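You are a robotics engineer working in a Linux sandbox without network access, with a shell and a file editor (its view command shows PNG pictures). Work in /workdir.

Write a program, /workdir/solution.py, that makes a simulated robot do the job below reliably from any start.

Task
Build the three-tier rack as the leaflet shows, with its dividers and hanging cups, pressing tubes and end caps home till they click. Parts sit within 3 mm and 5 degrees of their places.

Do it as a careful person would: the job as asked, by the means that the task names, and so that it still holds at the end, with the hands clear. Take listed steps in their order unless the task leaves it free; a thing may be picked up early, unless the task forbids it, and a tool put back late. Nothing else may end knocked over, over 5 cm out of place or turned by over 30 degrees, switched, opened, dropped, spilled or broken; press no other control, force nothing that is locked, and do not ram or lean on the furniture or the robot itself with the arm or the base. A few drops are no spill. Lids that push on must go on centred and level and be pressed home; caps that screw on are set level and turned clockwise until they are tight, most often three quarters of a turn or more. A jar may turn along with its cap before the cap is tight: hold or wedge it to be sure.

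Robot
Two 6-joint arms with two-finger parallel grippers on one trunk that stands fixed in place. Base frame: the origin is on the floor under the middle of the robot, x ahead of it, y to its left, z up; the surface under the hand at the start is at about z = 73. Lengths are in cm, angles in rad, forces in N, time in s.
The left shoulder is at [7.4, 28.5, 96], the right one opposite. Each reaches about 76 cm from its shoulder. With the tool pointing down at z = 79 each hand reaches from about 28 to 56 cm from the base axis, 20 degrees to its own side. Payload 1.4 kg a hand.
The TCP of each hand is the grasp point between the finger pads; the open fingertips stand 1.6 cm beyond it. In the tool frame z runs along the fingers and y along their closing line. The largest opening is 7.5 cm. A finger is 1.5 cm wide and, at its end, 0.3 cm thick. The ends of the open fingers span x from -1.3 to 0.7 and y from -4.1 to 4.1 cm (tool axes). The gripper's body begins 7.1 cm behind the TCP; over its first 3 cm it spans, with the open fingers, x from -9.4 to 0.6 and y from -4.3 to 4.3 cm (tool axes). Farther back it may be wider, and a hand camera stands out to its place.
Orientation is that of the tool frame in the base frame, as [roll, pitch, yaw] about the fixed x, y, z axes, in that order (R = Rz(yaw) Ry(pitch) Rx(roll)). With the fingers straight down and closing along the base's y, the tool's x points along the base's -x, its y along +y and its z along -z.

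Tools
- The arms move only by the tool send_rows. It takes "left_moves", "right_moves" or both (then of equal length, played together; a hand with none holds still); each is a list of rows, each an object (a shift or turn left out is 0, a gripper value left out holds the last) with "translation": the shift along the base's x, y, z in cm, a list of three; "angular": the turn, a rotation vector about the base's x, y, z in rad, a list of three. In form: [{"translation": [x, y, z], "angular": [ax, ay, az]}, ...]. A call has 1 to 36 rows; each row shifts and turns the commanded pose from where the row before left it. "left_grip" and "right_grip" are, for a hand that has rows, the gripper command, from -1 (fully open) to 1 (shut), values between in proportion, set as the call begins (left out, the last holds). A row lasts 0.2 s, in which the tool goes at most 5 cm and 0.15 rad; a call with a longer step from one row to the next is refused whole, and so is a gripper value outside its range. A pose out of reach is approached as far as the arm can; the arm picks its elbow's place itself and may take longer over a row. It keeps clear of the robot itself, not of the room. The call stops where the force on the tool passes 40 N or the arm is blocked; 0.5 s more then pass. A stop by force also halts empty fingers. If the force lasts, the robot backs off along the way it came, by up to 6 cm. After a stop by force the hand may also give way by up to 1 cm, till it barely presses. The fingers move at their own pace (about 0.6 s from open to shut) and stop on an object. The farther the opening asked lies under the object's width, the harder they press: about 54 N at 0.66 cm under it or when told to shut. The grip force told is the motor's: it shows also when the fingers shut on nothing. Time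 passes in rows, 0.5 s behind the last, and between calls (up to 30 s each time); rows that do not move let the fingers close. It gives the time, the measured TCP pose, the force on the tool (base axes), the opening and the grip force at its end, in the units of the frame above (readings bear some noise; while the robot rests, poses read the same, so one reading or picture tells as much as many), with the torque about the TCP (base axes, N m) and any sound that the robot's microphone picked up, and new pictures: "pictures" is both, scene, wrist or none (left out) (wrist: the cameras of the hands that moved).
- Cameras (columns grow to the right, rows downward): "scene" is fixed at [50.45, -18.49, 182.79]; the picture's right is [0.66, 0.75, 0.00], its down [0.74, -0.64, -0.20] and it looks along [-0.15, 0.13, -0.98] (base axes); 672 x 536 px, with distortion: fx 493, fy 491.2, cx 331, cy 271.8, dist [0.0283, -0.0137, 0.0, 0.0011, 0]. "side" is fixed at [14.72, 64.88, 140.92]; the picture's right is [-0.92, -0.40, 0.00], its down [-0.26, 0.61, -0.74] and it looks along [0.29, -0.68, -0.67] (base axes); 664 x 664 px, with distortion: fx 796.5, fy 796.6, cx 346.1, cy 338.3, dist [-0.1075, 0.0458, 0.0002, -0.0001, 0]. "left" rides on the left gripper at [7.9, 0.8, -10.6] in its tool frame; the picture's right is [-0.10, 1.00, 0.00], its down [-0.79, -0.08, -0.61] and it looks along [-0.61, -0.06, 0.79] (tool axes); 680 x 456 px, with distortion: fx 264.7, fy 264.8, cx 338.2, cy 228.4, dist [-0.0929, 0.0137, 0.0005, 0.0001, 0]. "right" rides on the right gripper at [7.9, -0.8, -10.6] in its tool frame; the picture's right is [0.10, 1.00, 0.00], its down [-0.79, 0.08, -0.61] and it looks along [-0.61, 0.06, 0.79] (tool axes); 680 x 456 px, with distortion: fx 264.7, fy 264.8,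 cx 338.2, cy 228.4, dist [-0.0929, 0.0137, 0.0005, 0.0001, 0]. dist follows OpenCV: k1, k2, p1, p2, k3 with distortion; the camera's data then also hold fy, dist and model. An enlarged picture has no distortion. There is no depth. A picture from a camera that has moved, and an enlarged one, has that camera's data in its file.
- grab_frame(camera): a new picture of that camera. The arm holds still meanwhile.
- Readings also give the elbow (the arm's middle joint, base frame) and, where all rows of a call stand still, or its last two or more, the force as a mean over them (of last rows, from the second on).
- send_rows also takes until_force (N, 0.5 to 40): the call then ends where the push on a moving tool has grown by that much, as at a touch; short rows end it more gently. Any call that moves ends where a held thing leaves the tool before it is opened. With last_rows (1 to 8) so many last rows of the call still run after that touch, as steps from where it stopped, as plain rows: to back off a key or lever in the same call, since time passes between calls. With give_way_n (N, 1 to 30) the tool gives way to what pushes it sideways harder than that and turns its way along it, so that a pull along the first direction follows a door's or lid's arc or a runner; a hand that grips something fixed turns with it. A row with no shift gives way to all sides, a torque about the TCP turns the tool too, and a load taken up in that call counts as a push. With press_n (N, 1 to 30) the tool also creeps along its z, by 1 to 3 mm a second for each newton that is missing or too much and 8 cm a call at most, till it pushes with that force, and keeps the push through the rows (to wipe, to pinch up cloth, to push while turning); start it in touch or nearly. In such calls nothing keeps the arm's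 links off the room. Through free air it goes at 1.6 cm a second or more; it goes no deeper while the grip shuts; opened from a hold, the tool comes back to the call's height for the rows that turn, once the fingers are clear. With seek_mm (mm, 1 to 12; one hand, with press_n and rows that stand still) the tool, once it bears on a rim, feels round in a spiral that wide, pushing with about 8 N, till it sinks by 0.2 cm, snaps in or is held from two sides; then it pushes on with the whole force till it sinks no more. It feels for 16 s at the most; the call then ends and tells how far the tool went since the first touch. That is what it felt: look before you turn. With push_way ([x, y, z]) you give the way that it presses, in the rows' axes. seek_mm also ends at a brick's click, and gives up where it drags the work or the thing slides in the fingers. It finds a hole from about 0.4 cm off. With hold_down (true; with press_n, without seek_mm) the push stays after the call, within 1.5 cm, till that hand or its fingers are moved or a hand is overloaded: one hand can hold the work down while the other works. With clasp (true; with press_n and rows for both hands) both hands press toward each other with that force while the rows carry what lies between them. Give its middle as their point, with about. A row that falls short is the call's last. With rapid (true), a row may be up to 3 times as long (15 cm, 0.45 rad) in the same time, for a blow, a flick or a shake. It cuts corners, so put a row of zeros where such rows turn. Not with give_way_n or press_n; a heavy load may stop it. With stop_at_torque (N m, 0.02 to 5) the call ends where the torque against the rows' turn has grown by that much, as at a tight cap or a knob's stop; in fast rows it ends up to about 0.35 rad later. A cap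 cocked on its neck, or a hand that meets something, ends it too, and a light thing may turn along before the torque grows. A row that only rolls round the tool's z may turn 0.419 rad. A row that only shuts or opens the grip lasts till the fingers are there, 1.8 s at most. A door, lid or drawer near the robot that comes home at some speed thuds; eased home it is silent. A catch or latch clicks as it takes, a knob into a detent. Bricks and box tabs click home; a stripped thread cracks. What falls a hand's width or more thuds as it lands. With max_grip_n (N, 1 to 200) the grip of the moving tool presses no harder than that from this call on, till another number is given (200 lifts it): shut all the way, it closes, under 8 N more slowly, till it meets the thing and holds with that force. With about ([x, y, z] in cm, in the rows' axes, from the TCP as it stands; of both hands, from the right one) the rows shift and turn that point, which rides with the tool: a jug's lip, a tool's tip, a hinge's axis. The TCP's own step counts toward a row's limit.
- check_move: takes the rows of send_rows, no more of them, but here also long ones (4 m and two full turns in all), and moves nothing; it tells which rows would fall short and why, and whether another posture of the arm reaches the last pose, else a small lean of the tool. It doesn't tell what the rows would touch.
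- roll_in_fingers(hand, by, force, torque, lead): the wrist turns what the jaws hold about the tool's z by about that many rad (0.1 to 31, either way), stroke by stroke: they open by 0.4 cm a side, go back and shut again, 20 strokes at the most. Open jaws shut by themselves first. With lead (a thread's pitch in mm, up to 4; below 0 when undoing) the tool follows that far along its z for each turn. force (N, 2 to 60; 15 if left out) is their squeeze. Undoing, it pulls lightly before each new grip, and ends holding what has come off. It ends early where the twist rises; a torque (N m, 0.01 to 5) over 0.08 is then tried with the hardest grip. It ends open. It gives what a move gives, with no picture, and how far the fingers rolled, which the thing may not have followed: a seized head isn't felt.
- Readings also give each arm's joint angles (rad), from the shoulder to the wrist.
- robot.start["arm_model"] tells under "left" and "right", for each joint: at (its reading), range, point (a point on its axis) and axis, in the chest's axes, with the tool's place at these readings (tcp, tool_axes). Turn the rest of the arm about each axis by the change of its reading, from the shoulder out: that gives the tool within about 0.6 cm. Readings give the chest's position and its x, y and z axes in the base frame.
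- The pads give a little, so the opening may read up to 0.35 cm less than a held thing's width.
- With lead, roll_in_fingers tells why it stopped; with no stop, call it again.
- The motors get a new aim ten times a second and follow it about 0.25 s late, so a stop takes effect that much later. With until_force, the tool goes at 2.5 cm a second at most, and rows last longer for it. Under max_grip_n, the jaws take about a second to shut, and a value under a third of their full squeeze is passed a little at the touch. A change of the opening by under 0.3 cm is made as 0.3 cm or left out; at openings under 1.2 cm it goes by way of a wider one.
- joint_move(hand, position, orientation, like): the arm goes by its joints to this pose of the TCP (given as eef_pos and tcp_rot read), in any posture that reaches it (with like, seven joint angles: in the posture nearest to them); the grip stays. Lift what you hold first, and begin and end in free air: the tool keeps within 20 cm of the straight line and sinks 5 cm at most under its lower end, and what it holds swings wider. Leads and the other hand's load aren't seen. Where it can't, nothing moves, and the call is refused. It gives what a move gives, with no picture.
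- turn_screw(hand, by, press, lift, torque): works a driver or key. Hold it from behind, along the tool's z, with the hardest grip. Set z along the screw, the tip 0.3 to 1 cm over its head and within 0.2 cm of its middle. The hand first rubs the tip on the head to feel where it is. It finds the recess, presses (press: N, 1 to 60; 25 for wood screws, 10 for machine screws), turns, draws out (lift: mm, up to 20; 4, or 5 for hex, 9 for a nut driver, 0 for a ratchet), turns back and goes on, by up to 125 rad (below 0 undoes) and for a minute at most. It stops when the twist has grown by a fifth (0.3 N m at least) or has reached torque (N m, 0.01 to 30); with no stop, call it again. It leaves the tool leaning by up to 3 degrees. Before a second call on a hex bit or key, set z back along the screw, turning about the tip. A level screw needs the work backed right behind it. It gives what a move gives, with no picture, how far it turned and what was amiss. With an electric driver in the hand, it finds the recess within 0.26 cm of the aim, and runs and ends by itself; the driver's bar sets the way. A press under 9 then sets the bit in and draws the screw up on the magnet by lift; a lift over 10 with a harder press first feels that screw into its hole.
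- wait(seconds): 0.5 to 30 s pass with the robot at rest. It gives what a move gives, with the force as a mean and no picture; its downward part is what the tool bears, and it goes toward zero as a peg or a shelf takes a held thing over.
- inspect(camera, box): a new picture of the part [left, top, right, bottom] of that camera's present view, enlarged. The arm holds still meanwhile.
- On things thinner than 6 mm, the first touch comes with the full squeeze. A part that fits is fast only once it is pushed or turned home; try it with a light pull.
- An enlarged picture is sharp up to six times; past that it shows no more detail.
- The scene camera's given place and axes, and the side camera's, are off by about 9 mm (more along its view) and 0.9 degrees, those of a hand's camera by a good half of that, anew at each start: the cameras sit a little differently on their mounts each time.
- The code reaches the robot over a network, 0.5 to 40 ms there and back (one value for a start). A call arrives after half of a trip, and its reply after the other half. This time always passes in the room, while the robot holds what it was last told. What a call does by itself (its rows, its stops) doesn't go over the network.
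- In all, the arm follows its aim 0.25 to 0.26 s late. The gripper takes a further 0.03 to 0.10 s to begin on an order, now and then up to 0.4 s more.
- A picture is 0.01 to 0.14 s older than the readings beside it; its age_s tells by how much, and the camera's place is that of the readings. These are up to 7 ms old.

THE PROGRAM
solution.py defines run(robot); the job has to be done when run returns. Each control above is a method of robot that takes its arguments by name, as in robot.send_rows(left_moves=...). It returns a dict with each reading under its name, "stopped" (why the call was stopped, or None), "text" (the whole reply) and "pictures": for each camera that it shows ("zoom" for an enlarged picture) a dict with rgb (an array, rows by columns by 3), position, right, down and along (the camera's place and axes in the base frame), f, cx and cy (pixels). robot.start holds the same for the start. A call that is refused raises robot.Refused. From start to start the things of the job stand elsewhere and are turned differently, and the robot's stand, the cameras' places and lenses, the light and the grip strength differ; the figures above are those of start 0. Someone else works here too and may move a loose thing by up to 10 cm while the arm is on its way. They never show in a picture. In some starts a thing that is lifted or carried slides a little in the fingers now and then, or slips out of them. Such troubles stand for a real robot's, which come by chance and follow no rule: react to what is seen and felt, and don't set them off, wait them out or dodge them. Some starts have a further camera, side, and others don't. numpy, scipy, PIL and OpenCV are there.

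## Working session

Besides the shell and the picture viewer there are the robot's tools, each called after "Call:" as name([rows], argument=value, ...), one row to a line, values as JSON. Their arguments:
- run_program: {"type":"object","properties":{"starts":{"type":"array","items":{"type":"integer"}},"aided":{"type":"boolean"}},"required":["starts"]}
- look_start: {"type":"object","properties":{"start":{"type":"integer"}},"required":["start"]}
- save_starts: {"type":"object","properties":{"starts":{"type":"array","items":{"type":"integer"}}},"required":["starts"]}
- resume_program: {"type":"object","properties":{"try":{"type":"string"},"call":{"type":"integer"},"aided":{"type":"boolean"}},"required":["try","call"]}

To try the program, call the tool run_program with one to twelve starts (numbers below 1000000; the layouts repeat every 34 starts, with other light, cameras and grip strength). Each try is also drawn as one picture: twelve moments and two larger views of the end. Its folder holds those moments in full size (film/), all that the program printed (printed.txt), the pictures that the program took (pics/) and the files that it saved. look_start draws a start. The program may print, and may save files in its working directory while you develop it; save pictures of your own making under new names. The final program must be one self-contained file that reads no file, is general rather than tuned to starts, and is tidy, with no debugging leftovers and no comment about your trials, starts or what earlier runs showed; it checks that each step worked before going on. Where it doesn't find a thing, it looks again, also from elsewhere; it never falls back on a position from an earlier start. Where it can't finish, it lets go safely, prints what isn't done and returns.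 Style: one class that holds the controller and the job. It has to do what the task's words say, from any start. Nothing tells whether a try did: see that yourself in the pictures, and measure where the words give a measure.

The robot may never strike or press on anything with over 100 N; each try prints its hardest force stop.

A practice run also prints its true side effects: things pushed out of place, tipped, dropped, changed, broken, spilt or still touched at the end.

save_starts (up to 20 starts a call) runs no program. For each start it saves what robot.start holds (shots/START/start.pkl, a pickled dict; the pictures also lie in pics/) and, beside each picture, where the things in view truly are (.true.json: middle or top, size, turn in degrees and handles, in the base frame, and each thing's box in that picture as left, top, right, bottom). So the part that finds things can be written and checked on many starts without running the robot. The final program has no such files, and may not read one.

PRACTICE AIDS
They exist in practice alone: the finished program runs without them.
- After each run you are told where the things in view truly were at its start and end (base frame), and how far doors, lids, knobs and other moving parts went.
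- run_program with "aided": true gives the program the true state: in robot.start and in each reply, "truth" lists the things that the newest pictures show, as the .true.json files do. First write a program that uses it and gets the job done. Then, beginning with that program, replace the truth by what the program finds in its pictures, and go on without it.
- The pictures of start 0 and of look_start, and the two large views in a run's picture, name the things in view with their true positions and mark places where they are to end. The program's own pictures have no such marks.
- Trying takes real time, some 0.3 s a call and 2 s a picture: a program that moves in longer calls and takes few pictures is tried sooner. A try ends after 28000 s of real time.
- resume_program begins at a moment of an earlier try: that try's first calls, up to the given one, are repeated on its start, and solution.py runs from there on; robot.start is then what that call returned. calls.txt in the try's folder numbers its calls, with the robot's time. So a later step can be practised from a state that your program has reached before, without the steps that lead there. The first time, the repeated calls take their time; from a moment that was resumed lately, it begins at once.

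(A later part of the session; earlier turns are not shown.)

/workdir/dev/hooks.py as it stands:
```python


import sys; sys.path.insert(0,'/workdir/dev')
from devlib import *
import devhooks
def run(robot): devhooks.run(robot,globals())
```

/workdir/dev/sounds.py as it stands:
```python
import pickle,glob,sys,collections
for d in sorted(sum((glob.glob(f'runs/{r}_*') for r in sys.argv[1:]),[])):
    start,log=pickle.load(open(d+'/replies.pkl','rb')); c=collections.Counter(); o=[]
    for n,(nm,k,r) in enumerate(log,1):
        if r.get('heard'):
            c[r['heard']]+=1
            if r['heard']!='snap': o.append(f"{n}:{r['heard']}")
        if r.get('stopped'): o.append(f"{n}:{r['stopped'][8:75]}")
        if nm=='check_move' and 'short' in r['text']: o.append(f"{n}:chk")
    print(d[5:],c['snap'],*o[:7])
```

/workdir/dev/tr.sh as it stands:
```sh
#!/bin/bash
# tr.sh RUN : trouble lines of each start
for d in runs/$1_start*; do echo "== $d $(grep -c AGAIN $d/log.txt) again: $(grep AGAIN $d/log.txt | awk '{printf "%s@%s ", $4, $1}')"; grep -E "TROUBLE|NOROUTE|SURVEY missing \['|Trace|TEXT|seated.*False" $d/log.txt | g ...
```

Call:
run_program(starts=[84,85,86,87,90,91,94,96,97,100,102,112])

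```text
start 84: the program ran to its end; ended at 1072 s after 779 calls; force stops 0; side effects: none; picture: runs/024_start84/film.png
truly, at the start (base frame, cm): cream rack tray middle [54.0, 10.1, 75.4], turned 176.0 degrees; green rack tray middle [37.7, 29.0, 75.4], turned -90.0 degrees; pink rack tray middle [38.1, -29.0, 75.4], turned -90.0 degrees; yellow tray divider middle [51.6, 36.0, 76.2], turned -90.0 degrees; yellow tray divider middle [51.6, 31.4, 76.2], turned -90.0 degrees; yellow tray divider middle [51.7, 26.8, 76.2], turned -90.0 degrees; yellow tray divider middle [51.7, 22.2, 76.2], turned -90.0 degrees; purple hanging cup middle [37.2, 8.5, 76.0], turned 56.0 degrees; purple hanging cup middle [38.3, -9.6, 76.0], turned 5.0 degrees; long white tube middle [62.1, 36.1, 80.2], turned -90.0 degrees; long white tube middle [62.1, 31.5, 80.2], turned -90.0 degrees; long white tube middle [62.2, 26.9, 80.2], turned -90.0 degrees; long white tube middle [62.2, 22.3, 80.2], turned -90.0 degrees; short blue tube middle [62.5, -21.9, 79.0], turned -90.0 degrees; short blue tube middle [62.5, -26.5, 79.0], turned -90.0 degrees; short blue tube middle [62.6, -31.1, 79.0], turned -90.0 degrees
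truly, at the end (base frame, cm): cream rack tray middle [36.7, -0.4, 75.4], turned -89.0 degrees; green rack tray middle [36.7, -0.4, 89.0], turned -89.0 degrees; pink rack tray middle [36.7, -0.4, 100.1], turned -89.0 degrees; yellow tray divider middle [36.7, -0.4, 100.7], turned -89.0 degrees; yellow tray divider middle [36.7, -0.4, 89.6], turned -89.0 degrees; yellow tray divider middle [36.7, -3.1, 76.0], turned -89.0 degrees; yellow tray divider middle [36.7, 2.3, 76.0], turned -89.0 degrees; purple hanging cup middle [29.7, 3.2, 99.7], turned -89.0 degrees; purple hanging cup middle [29.9, -4.5, 99.7], turned -89.0 degrees; long white tube middle [32.6, 8.5, 82.1], turned -180.0 degrees; long white tube middle [40.6, 8.6, 82.1], turned 136.0 degrees; long white tube middle [32.8, -9.4, 82.1], turned 150.0 degrees; long white tube middle [40.8, -9.3, 82.1], turned 151.0 degrees; short blue tube middle [40.5, 8.6, 94.4], turned -28.0 degrees; short blue tube middle [32.5, 8.5, 94.4], turned -29.0 degrees; short blue tube middle [40.8, -9.3, 94.4], turned -58.0 degrees

start 85: the program ran to its end; ended at 1070 s after 754 calls; force stops 0; side effects: none; picture: runs/024_start85/film.png
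truly, at the start (base frame, cm): cream rack tray middle [40.7, -13.5, 75.4], turned -176.0 degrees; green rack tray middle [24.1, 22.6, 75.4], turned 101.0 degrees; pink rack tray middle [28.9, -40.7, 75.4], turned -92.0 degrees; yellow tray divider middle [40.5, 24.9, 76.2], turned -90.0 degrees; yellow tray divider middle [40.5, 20.3, 76.2], turned -90.0 degrees; yellow tray divider middle [40.5, 15.7, 76.2], turned -90.0 degrees; yellow tray divider middle [40.5, 11.1, 76.2], turned -90.0 degrees; purple hanging cup middle [19.2, -15.8, 76.0], turned -6.0 degrees; purple hanging cup middle [25.6, -25.0, 76.0], turned 135.0 degrees; long white tube middle [51.0, 24.9, 80.2], turned -90.0 degrees; long white tube middle [51.0, 20.3, 80.2], turned -90.0 degrees; long white tube middle [51.0, 15.7, 80.2], turned -90.0 degrees; long white tube middle [51.0, 11.1, 80.2], turned -90.0 degrees; short blue tube middle [51.0, -33.1, 79.0], turned -90.0 degrees; short blue tube middle [51.0, -37.7, 79.0], turned -90.0 degrees; short blue tube middle [51.0, -42.3, 79.0], turned -90.0 degrees
truly, at the end (base frame, cm): cream rack tray middle [34.7, -4.8, 75.4], turned 90.0 degrees; green rack tray middle [34.7, -4.8, 89.0], turned 90.0 degrees; pink rack tray middle [34.7, -4.8, 100.1], turned -90.0 degrees; yellow tray divider middle [34.7, -4.8, 100.7], turned -90.0 degrees; yellow tray divider middle [34.7, -4.8, 89.6], turned -90.0 degrees; yellow tray divider middle [34.7, -2.1, 76.0], turned -90.0 degrees; yellow tray divider middle [34.7, -7.5, 76.0], turned -90.0 degrees; purple hanging cup middle [27.8, -0.9, 99.7], turned -90.0 degrees; purple hanging cup middle [27.8, -8.9, 99.7], turned -90.0 degrees; long white tube middle [30.7, 4.1, 82.1], turned 135.0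 degrees; long white tube middle [38.7, 4.1, 82.1], turned -120.0 degrees; long white tube middle [30.6, -13.8, 82.1], turned -90.0 degrees; long white tube middle [38.6, -13.8, 82.1], turned 150.0 degrees; short blue tube middle [38.7, 4.1, 94.4], turned 16.0 degrees; short blue tube middle [30.7, 4.1, 94.4], turned 15.0 degrees; short blue tube middle [38.7, -13.8, 94.4], turned 0.0 degrees

start 86: the program ran to its end; ended at 1038 s after 770 calls; force stops 0; side effects: none; picture: runs/024_start86/film.png
truly, at the start (base frame, cm): cream rack tray middle [52.7, -1.1, 75.4], turned 109.0 degrees; green rack tray middle [30.5, 25.6, 75.4], turned -105.0 degrees; pink rack tray middle [32.8, -27.3, 75.4], turned 102.0 degrees; yellow tray divider middle [47.0, 35.6, 76.2], turned -91.0 degrees; yellow tray divider middle [46.9, 31.0, 76.2], turned -91.0 degrees; yellow tray divider middle [46.8, 26.4, 76.2], turned -91.0 degrees; yellow tray divider middle [46.7, 21.8, 76.2], turned -91.0 degrees; purple hanging cup middle [27.3, 6.9, 76.0], turned -151.0 degrees; purple hanging cup middle [28.9, -10.9, 76.0], turned 78.0 degrees; long white tube middle [57.5, 35.4, 80.2], turned -91.0 degrees; long white tube middle [57.4, 30.8, 80.2], turned -91.0 degrees; long white tube middle [57.3, 26.2, 80.2], turned -91.0 degrees; long white tube middle [57.2, 21.6, 80.2], turned -91.0 degrees; short blue tube middle [56.3, -22.6, 79.0], turned -91.0 degrees; short blue tube middle [56.2, -27.2, 79.0], turned -91.0 degrees; short blue tube middle [56.1, -31.8, 79.0], turned -91.0 degrees
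truly, at the end (base frame, cm): cream rack tray middle [33.1, -0.4, 75.4], turned 89.0 degrees; green rack tray middle [33.1, -0.4, 89.0], turned -91.0 degrees; pink rack tray middle [33.1, -0.5, 100.1], turned 89.0 degrees; yellow tray divider middle [33.1, -0.5, 100.7], turned -91.0 degrees; yellow tray divider middle [33.1, -0.4, 89.6], turned -91.0 degrees; yellow tray divider middle [33.2, 2.2, 76.0], turned -91.0 degrees; yellow tray divider middle [33.1, -3.2, 76.0], turned -91.0 degrees; purple hanging cup middle [26.1, -4.2, 99.7], turned -91.0 degrees; purple hanging cup middle [26.2, 3.8, 99.7], turned -91.0 degrees; long white tube middle [29.3, 8.6, 82.1], turned 149.0 degrees; long white tube middle [37.3, 8.5, 82.1], turned 104.0 degrees; long white tube middle [28.9, -9.3, 82.1], turned 119.0 degrees; long white tube middle [36.9, -9.4, 82.1], turned 118.0 degrees; short blue tube middle [37.2, 8.4, 94.4], turned 59.0 degrees; short blue tube middle [29.2, 8.6, 94.4], turned 14.0 degrees; short blue tube middle [36.9, -9.5, 94.4], turned -31.0 degrees

start 87: the program ran to its end; ended at 981 s after 703 calls; force stops 0; side effects: none; picture: runs/024_start87/film.png
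truly, at the start (base frame, cm): cream rack tray middle [47.7, -2.1, 75.4], turned -57.0 degrees; green rack tray middle [31.5, 33.0, 75.4], turned -90.0 degrees; pink rack tray middle [31.0, -31.7, 75.4], turned 103.0 degrees; yellow tray divider middle [45.5, 39.9, 76.2], turned -90.0 degrees; yellow tray divider middle [45.5, 35.3, 76.2], turned -90.0 degrees; yellow tray divider middle [45.5, 30.7, 76.2], turned -90.0 degrees; yellow tray divider middle [45.5, 26.1, 76.2], turned -90.0 degrees; purple hanging cup middle [43.0, 19.1, 76.0], turned -86.0 degrees; purple hanging cup middle [24.5, -4.4, 76.0], turned -7.0 degrees; long white tube middle [56.0, 39.9, 80.2], turned -90.0 degrees; long white tube middle [56.0, 35.3, 80.2], turned -90.0 degrees; long white tube middle [56.0, 30.7, 80.2], turned -90.0 degrees; long white tube middle [56.0, 26.1, 80.2], turned -90.0 degrees; short blue tube middle [56.0, -18.1, 79.0], turned -90.0 degrees; short blue tube middle [56.0, -22.7, 79.0], turned -90.0 degrees; short blue tube middle [56.0, -27.3, 79.0], turned -90.0 degrees
truly, at the end (base frame, cm): cream rack tray middle [32.6, 0.4, 75.4], turned -87.0 degrees; green rack tray middle [32.6, 0.4, 89.0], turned -87.0 degrees; pink rack tray middle [32.6, 0.4, 100.1], turned -87.0 degrees; yellow tray divider middle [32.6, 0.5, 100.7], turned -87.0 degrees; yellow tray divider middle [32.5, 0.5, 89.6], turned -87.0 degrees; yellow tray divider middle [32.4, 3.1, 76.0], turned -88.0 degrees; yellow tray divider middle [32.7, -2.3, 76.0], turned -88.0 degrees; purple hanging cup middle [25.9, -3.7, 99.7], turned -87.0 degrees; purple hanging cup middle [25.5, 4.3, 99.7], turned -87.0 degrees; long white tube middle [28.2, 9.2, 82.1], turned 167.0 degrees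; long white tube middle [36.2, 9.6, 82.1], turned 107.0 degrees; long white tube middle [29.0, -8.7, 82.1], turned 123.0 degrees; long white tube middle [37.0, -8.3, 82.1], turned 122.0 degrees; short blue tube middle [36.2, 9.6, 94.4], turned 62.0 degrees; short blue tube middle [28.2, 9.2, 94.4], turned 3.0 degrees; short blue tube middle [37.0, -8.3, 94.4], turned -28.0 degrees

start 90: the program ran to its end; ended at 1054 s after 753 calls; force stops 0; side effects: none; picture: runs/024_start90/film.png
truly, at the start (base frame, cm): cream rack tray middle [43.2, 1.6, 75.4], turned -57.0 degrees; green rack tray middle [26.5, 28.0, 75.4], turned -90.0 degrees; pink rack tray middle [30.3, -38.5, 75.4], turned -83.0 degrees; yellow tray divider middle [40.5, 34.9, 76.2], turned -90.0 degrees; yellow tray divider middle [40.5, 30.3, 76.2], turned -90.0 degrees; yellow tray divider middle [40.5, 25.7, 76.2], turned -90.0 degrees; yellow tray divider middle [40.5, 21.1, 76.2], turned -90.0 degrees; purple hanging cup middle [24.3, 11.5, 76.0], turned -114.0 degrees; purple hanging cup middle [23.8, -1.9, 76.0], turned -19.0 degrees; long white tube middle [51.0, 34.9, 80.2], turned -90.0 degrees; long white tube middle [51.0, 30.3, 80.2], turned -90.0 degrees; long white tube middle [51.0, 25.7, 80.2], turned -90.0 degrees; long white tube middle [51.0, 21.1, 80.2], turned -90.0 degrees; short blue tube middle [51.0, -23.1, 79.0], turned -90.0 degrees; short blue tube middle [51.0, -27.7, 79.0], turned -90.0 degrees; short blue tube middle [51.0, -32.3, 79.0], turned -90.0 degrees
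truly, at the end (base frame, cm): cream rack tray middle [35.5, -0.7, 75.4], turned -89.0 degrees; green rack tray middle [35.5, -0.7, 89.0], turned 91.0 degrees; pink rack tray middle [35.5, -0.7, 100.1], turned -89.0 degrees; yellow tray divider middle [35.5, -0.7, 100.7], turned -89.0 degrees; yellow tray divider middle [35.5, -0.7, 89.6], turned -89.0 degrees; yellow tray divider middle [35.5, -3.4, 76.0], turned -89.0 degrees; yellow tray divider middle [35.4, 2.0, 76.0], turned -89.0 degrees; purple hanging cup middle [28.5, 3.0, 99.7], turned -89.0 degrees; purple hanging cup middle [28.6, -4.7, 99.7], turned -89.0 degrees; long white tube middle [31.3, 8.2, 82.1], turned -179.0 degrees; long white tube middle [39.3, 8.4, 82.1], turned 106.0 degrees; long white tube middle [31.6, -9.7, 82.1], turned -104.0 degrees; long white tube middle [39.6, -9.5, 82.1], turned -59.0 degrees; short blue tube middle [39.3, 8.3, 94.4], turned 15.0 degrees; short blue tube middle [31.3, 8.2, 94.4], turned 31.0 degrees; short blue tube middle [39.6, -9.6, 94.4], turned -14.0 degrees

start 91: the program ran to its end; ended at 1103 s after 790 calls; force stops 0; side effects: none; picture: runs/024_start91/film.png
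truly, at the start (base frame, cm): cream rack tray middle [45.9, 4.0, 75.4], turned 179.0 degrees; green rack tray middle [25.9, 31.1, 75.4], turned 75.0 degrees; pink rack tray middle [28.3, -32.8, 75.4], turned -75.0 degrees; yellow tray divider middle [40.5, 39.9, 76.2], turned -90.0 degrees; yellow tray divider middle [40.5, 35.3, 76.2], turned -90.0 degrees; yellow tray divider middle [40.5, 30.7, 76.2], turned -90.0 degrees; yellow tray divider middle [40.5, 26.1, 76.2], turned -90.0 degrees; purple hanging cup middle [27.4, 3.8, 76.0], turned -14.0 degrees; purple hanging cup middle [39.1, -7.7, 76.0], turned 45.0 degrees; long white tube middle [51.0, 39.9, 80.2], turned -90.0 degrees; long white tube middle [51.0, 35.3, 80.2], turned -90.0 degrees; long white tube middle [51.0, 30.7, 80.2], turned -90.0 degrees; long white tube middle [51.0, 26.1, 80.2], turned -90.0 degrees; short blue tube middle [51.0, -18.1, 79.0], turned -90.0 degrees; short blue tube middle [51.0, -22.7, 79.0], turned -90.0 degrees; short blue tube middle [51.0, -27.3, 79.0], turned -90.0 degrees
truly, at the end (base frame, cm): cream rack tray middle [32.7, -1.0, 75.4], turned -90.0 degrees; green rack tray middle [32.7, -1.0, 89.0], turned -90.0 degrees; pink rack tray middle [32.7, -1.0, 100.1], turned 90.0 degrees; yellow tray divider middle [32.8, -1.0, 100.7], turned -90.0 degrees; yellow tray divider middle [32.8, -1.0, 89.6], turned -90.0 degrees; yellow tray divider middle [32.8, -3.8, 76.0], turned -90.0 degrees; yellow tray divider middle [32.8, 1.6, 76.0], turned -90.0 degrees; purple hanging cup middle [25.8, -5.1, 99.7], turned -90.0 degrees; purple hanging cup middle [25.9, 2.8, 99.7], turned -90.0 degrees; long white tube middle [28.8, 7.9, 82.1], turned 180.0 degrees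; long white tube middle [36.8, 7.9, 82.1], turned 105.0 degrees; long white tube middle [28.7, -10.0, 82.1], turned 105.0 degrees; long white tube middle [36.7, -10.0, 82.1], turned 120.0 degrees; short blue tube middle [36.8, 7.9, 94.4], turned 15.0 degrees; short blue tube middle [28.8, 7.9, 94.4], turned -151.0 degrees; short blue tube middle [36.7, -10.0, 94.4], turned -15.0 degrees

start 94: the program ran to its end; ended at 1134 s after 806 calls; force stops 0; side effects: none; picture: runs/024_start94/film.png
truly, at the start (base frame, cm): cream rack tray middle [49.0, -4.0, 75.4], turned -91.0 degrees; green rack tray middle [24.5, 30.3, 75.4], turned -106.0 degrees; pink rack tray middle [26.5, -30.0, 75.4], turned -90.0 degrees; yellow tray divider middle [40.5, 34.9, 76.2], turned -90.0 degrees; yellow tray divider middle [40.5, 30.3, 76.2], turned -90.0 degrees; yellow tray divider middle [40.5, 25.7, 76.2], turned -90.0 degrees; yellow tray divider middle [40.5, 21.1, 76.2], turned -90.0 degrees; purple hanging cup middle [22.6, 2.3, 76.0], turned 144.0 degrees; purple hanging cup middle [26.4, -7.3, 76.0], turned 121.0 degrees; long white tube middle [51.0, 34.9, 80.2], turned -90.0 degrees; long white tube middle [51.0, 30.3, 80.2], turned -90.0 degrees; long white tube middle [51.0, 25.7, 80.2], turned -90.0 degrees; long white tube middle [51.0, 21.1, 80.2], turned -90.0 degrees; short blue tube middle [51.0, -23.1, 79.0], turned -90.0 degrees; short blue tube middle [51.0, -27.7, 79.0], turned -90.0 degrees; short blue tube middle [51.0, -32.3, 79.0], turned -90.0 degrees
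truly, at the end (base frame, cm): cream rack tray middle [33.3, -0.4, 75.4], turned -87.0 degrees; green rack tray middle [33.3, -0.4, 89.0], turned 92.0 degrees; pink rack tray middle [33.3, -0.4, 100.1], turned 92.0 degrees; yellow tray divider middle [33.3, -0.5, 100.7], turned -87.0 degrees; yellow tray divider middle [33.2, -0.4, 89.6], turned -88.0 degrees; yellow tray divider middle [33.1, 2.3, 76.0], turned -88.0 degrees; yellow tray divider middle [33.4, -3.1, 76.0], turned -88.0 degrees; purple hanging cup middle [26.5, -4.7, 99.7], turned -88.0 degrees; purple hanging cup middle [26.2, 3.1, 99.7], turned -88.0 degrees; long white tube middle [28.9, 8.4, 82.1], turned 153.0 degrees; long white tube middle [36.9, 8.8, 82.1], turned 108.0 degrees; long white tube middle [29.7, -9.5, 82.1], turned 108.0 degrees; long white tube middle [37.7, -9.1, 82.1], turned 108.0 degrees; short blue tube middle [36.9, 8.7, 94.4], turned 32.0 degrees; short blue tube middle [28.9, 8.4, 94.4], turned 17.0 degrees; short blue tube middle [37.7, -9.2, 94.4], turned -12.0 degrees

start 96: the program ran to its end; ended at 1047 s after 776 calls; force stops 0; side effects: none; picture: runs/024_start96/film.png
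truly, at the start (base frame, cm): cream rack tray middle [45.8, 15.5, 75.4], turned 13.0 degrees; green rack tray middle [26.1, 38.6, 75.4], turned -90.0 degrees; pink rack tray middle [27.4, -26.6, 75.4], turned 90.0 degrees; yellow tray divider middle [40.1, 45.6, 76.2], turned -90.0 degrees; yellow tray divider middle [40.1, 41.0, 76.2], turned -90.0 degrees; yellow tray divider middle [40.2, 36.4, 76.2], turned -90.0 degrees; yellow tray divider middle [40.2, 31.8, 76.2], turned -90.0 degrees; purple hanging cup middle [19.6, 17.8, 76.0], turned 86.0 degrees; purple hanging cup middle [26.3, -2.0, 76.0], turned -92.0 degrees; long white tube middle [50.6, 45.7, 80.2], turned -90.0 degrees; long white tube middle [50.6, 41.1, 80.2], turned -90.0 degrees; long white tube middle [50.7, 36.5, 80.2], turned -90.0 degrees; long white tube middle [50.7, 31.9, 80.2], turned -90.0 degrees; short blue tube middle [51.1, -12.3, 79.0], turned -90.0 degrees; short blue tube middle [51.1, -16.9, 79.0], turned -90.0 degrees; short blue tube middle [51.1, -21.5, 79.0], turned -90.0 degrees
truly, at the end (base frame, cm): cream rack tray middle [32.3, 3.0, 75.4], turned 91.0 degrees; green rack tray middle [32.3, 3.0, 89.0], turned -89.0 degrees; pink rack tray middle [32.4, 3.0, 100.1], turned 91.0 degrees; yellow tray divider middle [32.4, 3.0, 100.7], turned -89.0 degrees; yellow tray divider middle [32.3, 3.0, 89.6], turned -89.0 degrees; yellow tray divider middle [32.3, 0.3, 76.0], turned -90.0 degrees; yellow tray divider middle [32.3, 5.7, 76.0], turned -90.0 degrees; purple hanging cup middle [25.5, -1.1, 99.7], turned -89.0 degrees; purple hanging cup middle [25.4, 6.8, 99.7], turned -89.0 degrees; long white tube middle [28.2, 11.9, 82.1], turned -180.0 degrees; long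 white tube middle [36.2, 12.0, 82.1], turned 106.0 degrees; long white tube middle [28.4, -6.0, 82.1], turned 105.0 degrees; long white tube middle [36.4, -5.9, 82.1], turned 106.0 degrees; short blue tube middle [36.2, 12.0, 94.4], turned -89.0 degrees; short blue tube middle [28.2, 11.9, 94.4], turned -134.0 degrees; short blue tube middle [36.4, -5.9, 94.4], turned -30.0 degrees

start 97: the program ran to its end; ended at 1069 s after 764 calls; force stops 0; side effects: none; picture: runs/024_start97/film.png
truly, at the start (base frame, cm): cream rack tray middle [42.3, -21.6, 75.4], turned 177.0 degrees; green rack tray middle [26.5, 18.0, 75.4], turned -90.0 degrees; pink rack tray middle [29.7, -47.3, 75.4], turned 90.0 degrees; yellow tray divider middle [40.5, 24.9, 76.2], turned -90.0 degrees; yellow tray divider middle [40.5, 20.3, 76.2], turned -90.0 degrees; yellow tray divider middle [40.5, 15.7, 76.2], turned -90.0 degrees; yellow tray divider middle [40.5, 11.1, 76.2], turned -90.0 degrees; purple hanging cup middle [20.4, -16.2, 76.0], turned -11.0 degrees; purple hanging cup middle [23.5, -25.6, 76.0], turned -17.0 degrees; long white tube middle [51.0, 24.9, 80.2], turned -90.0 degrees; long white tube middle [51.0, 20.3, 80.2], turned -90.0 degrees; long white tube middle [51.0, 15.7, 80.2], turned -90.0 degrees; long white tube middle [51.0, 11.1, 80.2], turned -90.0 degrees; short blue tube middle [51.0, -33.1, 79.0], turned -90.0 degrees; short blue tube middle [51.0, -37.7, 79.0], turned -90.0 degrees; short blue tube middle [51.0, -42.3, 79.0], turned -90.0 degrees
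truly, at the end (base frame, cm): cream rack tray middle [33.5, -5.9, 75.4], turned 91.0 degrees; green rack tray middle [33.6, -5.9, 89.0], turned -89.0 degrees; pink rack tray middle [33.6, -5.9, 100.1], turned 91.0 degrees; yellow tray divider middle [33.6, -5.8, 100.7], turned -89.0 degrees; yellow tray divider middle [33.6, -5.8, 89.6], turned -89.0 degrees; yellow tray divider middle [33.5, -3.2, 76.0], turned -89.0 degrees; yellow tray divider middle [33.5, -8.6, 76.0], turned -89.0 degrees; purple hanging cup middle [26.7, -1.9, 99.7], turned -89.0 degrees; purple hanging cup middle [26.8, -10.1, 99.7], turned -89.0 degrees; long white tube middle [29.4, 3.0, 82.1], turned 151.0 degrees; long white tube middle [37.4, 3.1, 82.1], turned -119.0 degrees; long white tube middle [29.7, -14.9, 82.1], turned -89.0 degrees; long white tube middle [37.7, -14.8, 82.1], turned 151.0 degrees; short blue tube middle [37.4, 3.1, 94.4], turned 15.0 degrees; short blue tube middle [29.4, 3.0, 94.4], turned 15.0 degrees; short blue tube middle [37.7, -14.7, 94.4], turned 31.0 degrees

start 100: the program ran to its end; ended at 1061 s after 746 calls; force stops 0; side effects: none; picture: runs/024_start100/film.png
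truly, at the start (base frame, cm): cream rack tray middle [43.9, 11.5, 75.4], turned 9.0 degrees; green rack tray middle [26.9, 38.1, 75.4], turned -89.0 degrees; pink rack tray middle [27.5, -19.9, 75.4], turned -89.0 degrees; yellow tray divider middle [40.8, 45.2, 76.2], turned -89.0 degrees; yellow tray divider middle [40.9, 40.6, 76.2], turned -89.0 degrees; yellow tray divider middle [40.9, 36.0, 76.2], turned -89.0 degrees; yellow tray divider middle [41.0, 31.4, 76.2], turned -89.0 degrees; purple hanging cup middle [25.9, 12.4, 76.0], turned -88.0 degrees; purple hanging cup middle [42.1, -3.4, 76.0], turned -34.0 degrees; long white tube middle [51.3, 45.3, 80.2], turned -89.0 degrees; long white tube middle [51.4, 40.7, 80.2], turned -89.0 degrees; long white tube middle [51.4, 36.1, 80.2], turned -89.0 degrees; long white tube middle [51.5, 31.5, 80.2], turned -89.0 degrees; short blue tube middle [52.0, -12.7, 79.0], turned -89.0 degrees; short blue tube middle [52.0, -17.3, 79.0], turned -89.0 degrees; short blue tube middle [52.1, -21.9, 79.0], turned -89.0 degrees
truly, at the end (base frame, cm): cream rack tray middle [34.0, 4.6, 75.4], turned 90.0 degrees; green rack tray middle [34.0, 4.6, 89.0], turned 90.0 degrees; pink rack tray middle [34.0, 4.6, 100.1], turned -90.0 degrees; yellow tray divider middle [34.0, 4.6, 100.7], turned -90.0 degrees; yellow tray divider middle [34.0, 4.7, 89.6], turned -90.0 degrees; yellow tray divider middle [34.0, 1.9, 76.0], turned -90.0 degrees; yellow tray divider middle [34.0, 7.3, 76.0], turned -90.0 degrees; purple hanging cup middle [27.1, 0.7, 99.7], turned -90.0 degrees; purple hanging cup middle [27.1, 8.7, 99.7], turned -90.0 degrees; long white tube middle [29.9, 13.6, 82.1], turned 180.0 degrees; long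 white tube middle [37.9, 13.6, 82.1], turned 104.0 degrees; long white tube middle [30.0, -4.3, 82.1], turned 105.0 degrees; long white tube middle [38.0, -4.3, 82.1], turned 105.0 degrees; short blue tube middle [38.0, 13.6, 94.4], turned -90.0 degrees; short blue tube middle [30.0, 13.6, 94.4], turned -120.0 degrees; short blue tube middle [38.0, -4.3, 94.4], turned -15.0 degrees

start 102: the program ran to its end; ended at 1108 s after 777 calls; force stops 0; side effects: none; picture: runs/024_start102/film.png
truly, at the start (base frame, cm): cream rack tray middle [40.4, -12.4, 75.4], turned -42.0 degrees; green rack tray middle [24.6, 18.8, 75.4], turned 71.0 degrees; pink rack tray middle [27.0, -38.8, 75.4], turned 88.0 degrees; yellow tray divider middle [40.5, 29.9, 76.2], turned -90.0 degrees; yellow tray divider middle [40.5, 25.3, 76.2], turned -90.0 degrees; yellow tray divider middle [40.5, 20.7, 76.2], turned -90.0 degrees; yellow tray divider middle [40.5, 16.1, 76.2], turned -90.0 degrees; purple hanging cup middle [23.9, -1.9, 76.0], turned -170.0 degrees; purple hanging cup middle [18.7, -14.0, 76.0], turned -1.0 degrees; long white tube middle [51.0, 29.9, 80.2], turned -90.0 degrees; long white tube middle [51.0, 25.3, 80.2], turned -90.0 degrees; long white tube middle [51.0, 20.7, 80.2], turned -90.0 degrees; long white tube middle [51.0, 16.1, 80.2], turned -90.0 degrees; short blue tube middle [51.0, -28.1, 79.0], turned -90.0 degrees; short blue tube middle [51.0, -32.7, 79.0], turned -90.0 degrees; short blue tube middle [51.0, -37.3, 79.0], turned -90.0 degrees
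truly, at the end (base frame, cm): cream rack tray middle [33.5, -2.0, 75.4], turned -90.0 degrees; green rack tray middle [33.5, -2.0, 89.0], turned 90.0 degrees; pink rack tray middle [33.5, -2.0, 100.1], turned -90.0 degrees; yellow tray divider middle [33.5, -1.9, 100.7], turned -90.0 degrees; yellow tray divider middle [33.5, -1.9, 89.6], turned -90.0 degrees; yellow tray divider middle [33.5, 0.7, 76.0], turned -90.0 degrees; yellow tray divider middle [33.5, -4.7, 76.0], turned -90.0 degrees; purple hanging cup middle [26.6, 2.2, 99.7], turned -90.0 degrees; purple hanging cup middle [26.6, -5.9, 99.7], turned -90.0 degrees; long white tube middle [29.5, 7.0, 82.1], turned 150.0 degrees; long white tube middle [37.5, 7.0, 82.1], turned -120.0 degrees; long white tube middle [29.5, -10.9, 82.1], turned -120.0 degrees; long white tube middle [37.5, -10.9, 82.1], turned 120.0 degrees; short blue tube middle [37.5, 7.0, 94.4], turned 30.0 degrees; short blue tube middle [29.5, 7.0, 94.4], turned 15.0 degrees; short blue tube middle [37.5, -10.9, 94.4], turned -15.0 degrees

start 112: the program ran to its end; ended at 1228 s after 941 calls; force stops 0; side effects: none; picture: runs/024_start112/film.png
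truly, at the start (base frame, cm): cream rack tray middle [51.9, 12.2, 75.4], turned 97.0 degrees; green rack tray middle [32.4, 37.5, 75.4], turned -90.0 degrees; pink rack tray middle [31.3, -26.4, 75.4], turned 80.0 degrees; yellow tray divider middle [46.4, 44.3, 76.2], turned -90.0 degrees; yellow tray divider middle [46.4, 39.7, 76.2], turned -90.0 degrees; yellow tray divider middle [46.4, 35.1, 76.2], turned -90.0 degrees; yellow tray divider middle [46.3, 30.5, 76.2], turned -90.0 degrees; purple hanging cup middle [30.1, 19.3, 76.0], turned 159.0 degrees; purple hanging cup middle [29.3, 10.0, 76.0], turned 123.0 degrees; long white tube middle [56.9, 44.2, 80.2], turned -90.0 degrees; long white tube middle [56.9, 39.6, 80.2], turned -90.0 degrees; long white tube middle [56.9, 35.0, 80.2], turned -90.0 degrees; long white tube middle [56.8, 30.4, 80.2], turned -90.0 degrees; short blue tube middle [56.5, -13.8, 79.0], turned -90.0 degrees; short blue tube middle [56.5, -18.4, 79.0], turned -90.0 degrees; short blue tube middle [56.4, -23.0, 79.0], turned -90.0 degrees
truly, at the end (base frame, cm): cream rack tray middle [32.9, -0.8, 75.4], turned 91.0 degrees; green rack tray middle [32.9, -0.8, 89.0], turned -89.0 degrees; pink rack tray middle [32.8, -0.8, 100.1], turned 91.0 degrees; yellow tray divider middle [32.8, -0.8, 100.7], turned -89.0 degrees; yellow tray divider middle [32.9, -0.8, 89.6], turned -90.0 degrees; yellow tray divider middle [32.9, 1.8, 76.0], turned -90.0 degrees; yellow tray divider middle [33.0, -3.6, 76.0], turned -89.0 degrees; purple hanging cup middle [26.0, -5.1, 99.7], turned -89.0 degrees; purple hanging cup middle [25.9, 2.9, 99.7], turned -90.0 degrees; long white tube middle [28.8, 8.1, 82.1], turned 165.0 degrees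; long white tube middle [36.8, 8.1, 82.1], turned 106.0 degrees; long white tube middle [29.0, -9.8, 82.1], turned 107.0 degrees; long white tube middle [37.0, -9.8, 82.1], turned 107.0 degrees; short blue tube middle [36.8, 8.1, 94.4], turned 0.0 degrees; short blue tube middle [28.8, 8.1, 94.4], turned 46.0 degrees; short blue tube middle [37.0, -9.8, 94.4], turned -29.0 degrees
```

```bash
cd /workdir && ls && wc -l dev/src/*.py && bash dev/tr.sh 024 120 8; python3 dev/sounds.py 024
```

```text
bak
dev
pics
runs
shots
solution.py
start0
  259 dev/src/a_geom.py
  251 dev/src/b_vis.py
   93 dev/src/c_arm.py
  106 dev/src/d_parts.py
  446 dev/src/e_core.py
  182 dev/src/f_find.py
  425 dev/src/g_job.py
 1762 total
== runs/024_start100 0 again: 
== runs/024_start102 1 again: white@213 
 710  1012 TROUBLE the fingers do not get to the cup
== runs/024_start112 0 again: 
 756  1039 TROUBLE the cup does not sit in its place
== runs/024_start84 1 again: white@227 
== runs/024_start85 0 again: 
  83   106 TROUBLE the right arm was stopped (stopped in row 6 (right hand): the held thing left the tool; the commanded
== runs/024_start86 0 again: 
 674   914 TROUBLE the fingers do not get to the cup
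== runs/024_start87 0 again: 
== runs/024_start90 1 again: divider@144 
== runs/024_start91 1 again: divider@116 
== runs/024_start94 0 again: 
  68    99 TROUBLE the fingers do not get to the cup
 709  1005 TROUBLE the cup is not where it was
== runs/024_start96 2 again: white@217 white@230 
 615   839 TROUBLE the cap does not show in the fingers
== runs/024_start97 0 again: 
024_start100 12
024_start102 12
024_start112 12
024_start84 12
024_start85 12 82:in row 6 (right hand): the held thing left the tool; the commanded 
024_start86 12
024_start87 12
024_start90 12
024_start91 12
024_start94 12
024_start96 12
024_start97 12
```

```bash
cd /workdir && grep -H "seated cup" runs/024_*/log.txt | cut -c1-220; cat dev/build.sh
```

```text
runs/024_start100/log.txt: 709  1005 seated cup True [-0.03   0.027 -0.012] [-0.004  0.001  0.001]
runs/024_start100/log.txt: 741  1044 seated cup True [ 0.018  0.006 -0.014] [-0.008 -0.     0.   ]
runs/024_start102/log.txt: 702   995 seated cup True [-0.005  0.04   0.015] [-0.005 -0.003  0.001]
runs/024_start102/log.txt: 773  1092 seated cup True [0.052 0.013 0.007] [-0.007  0.004  0.001]
runs/024_start112/log.txt: 748  1036 seated cup True [ 0.342 -0.045  0.001] [ 0.005 -0.003  0.   ]
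runs/024_start112/log.txt: 752  1039 seated cup True [ 0.344 -0.051 -0.004] [ 0.006 -0.003 -0.001]
runs/024_start112/log.txt: 754  1039 seated cup True [ 0.344 -0.053 -0.006] [ 0.006 -0.003 -0.001]
runs/024_start112/log.txt: 808  1079 seated cup True [ 0.222 -0.038  0.056] [ 0.003 -0.004  0.001]
runs/024_start112/log.txt: 812  1083 seated cup True [ 0.23  -0.049  0.048] [ 0.003 -0.005  0.001]
runs/024_start112/log.txt: 816  1085 seated cup True [ 0.236 -0.053  0.032] [ 0.002 -0.004  0.001]
runs/024_start112/log.txt: 881  1161 seated cup True [ 0.197 -0.033  0.068] [ 0.006 -0.003  0.001]
runs/024_start112/log.txt: 933  1209 seated cup True [ 0.213 -0.027 -0.014] [ 0.01  -0.004  0.001]
runs/024_start112/log.txt: 937  1213 seated cup True [ 0.195 -0.008 -0.   ] [ 0.011 -0.004  0.   ]
runs/024_start84/log.txt: 723   990 seated cup True [-0.027 -0.018  0.022] [ 0.013 -0.001  0.   ]
runs/024_start84/log.txt: 773  1054 seated cup True [-0.008 -0.009  0.003] [ 0.008  0.004 -0.   ]
runs/024_start85/log.txt: 711   997 seated cup True [ 0.084 -0.044  0.011] [ 0.008  0.002 -0.001]
runs/024_start85/log.txt: 750  1054 seated cup True [ 0.083 -0.034  0.034] [ 0.008 -0.    -0.001]
runs/024_start86/log.txt: 730   983 seated cup True [-0.118 -0.044  0.033] [ 0.006 -0.001  0.002]
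runs/024_start86/log.txt: 766  1022 seated cup True [-0.101 -0.027  0.024] [ 0.006 -0.001  0.   ]
runs/024_start87/log.txt: 668   933 seated cup True [0.13  0.034 0.001] [-0.008  0.004  0.   ]
runs/024_start87/log.txt: 698   965 seated cup True [ 0.12   0.008 -0.004] [-0.013  0.002  0.   ]
runs/024_start90/log.txt: 713   981 seated cup True [-0.026 -0.043 -0.001] [ 0.007  0.001 -0.001]
runs/024_start90/log.txt: 748  1036 seated cup True [ 0.121 -0.012  0.034] [ 0.013  0.001 -0.001]
runs/024_start91/log.txt: 731  1031 seated cup True [-0.074  0.007 -0.003] [-0.011  0.006  0.   ]
runs/024_start91/log.txt: 785  1086 seated cup True [-0.113 -0.014  0.026] [-0.017  0.001  0.001]
runs/024_start94/log.txt: 766  1084 seated cup True [0.041 0.048 0.028] [-0.006  0.001  0.001]
runs/024_start94/log.txt: 802  1120 seated cup True [-0.131 -0.042 -0.01 ] [-0.016  0.     0.001]
runs/024_start96/log.txt: 738   996 seated cup True [0.094 0.052 0.027] [-0.008 -0.001 -0.   ]
runs/024_start96/log.txt: 771  1031 seated cup True [-0.034  0.041  0.031] [-0.008 -0.     0.001]
runs/024_start97/log.txt: 709   977 seated cup True [0.103 0.012 0.003] [0.018 0.    0.   ]
runs/024_start97/log.txt: 758  1045 seated cup True [-0.11  -0.004  0.003] [ 0.014  0.001 -0.002]
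#!/bin/bash
# build.sh [final]
cd /workdir; cat dev/src/*.py > dev/main.py
if [ "$1" = final ]; then cp dev/main.py solution.py; else cat dev/main.py dev/hooks.py > solution.py; fi
```

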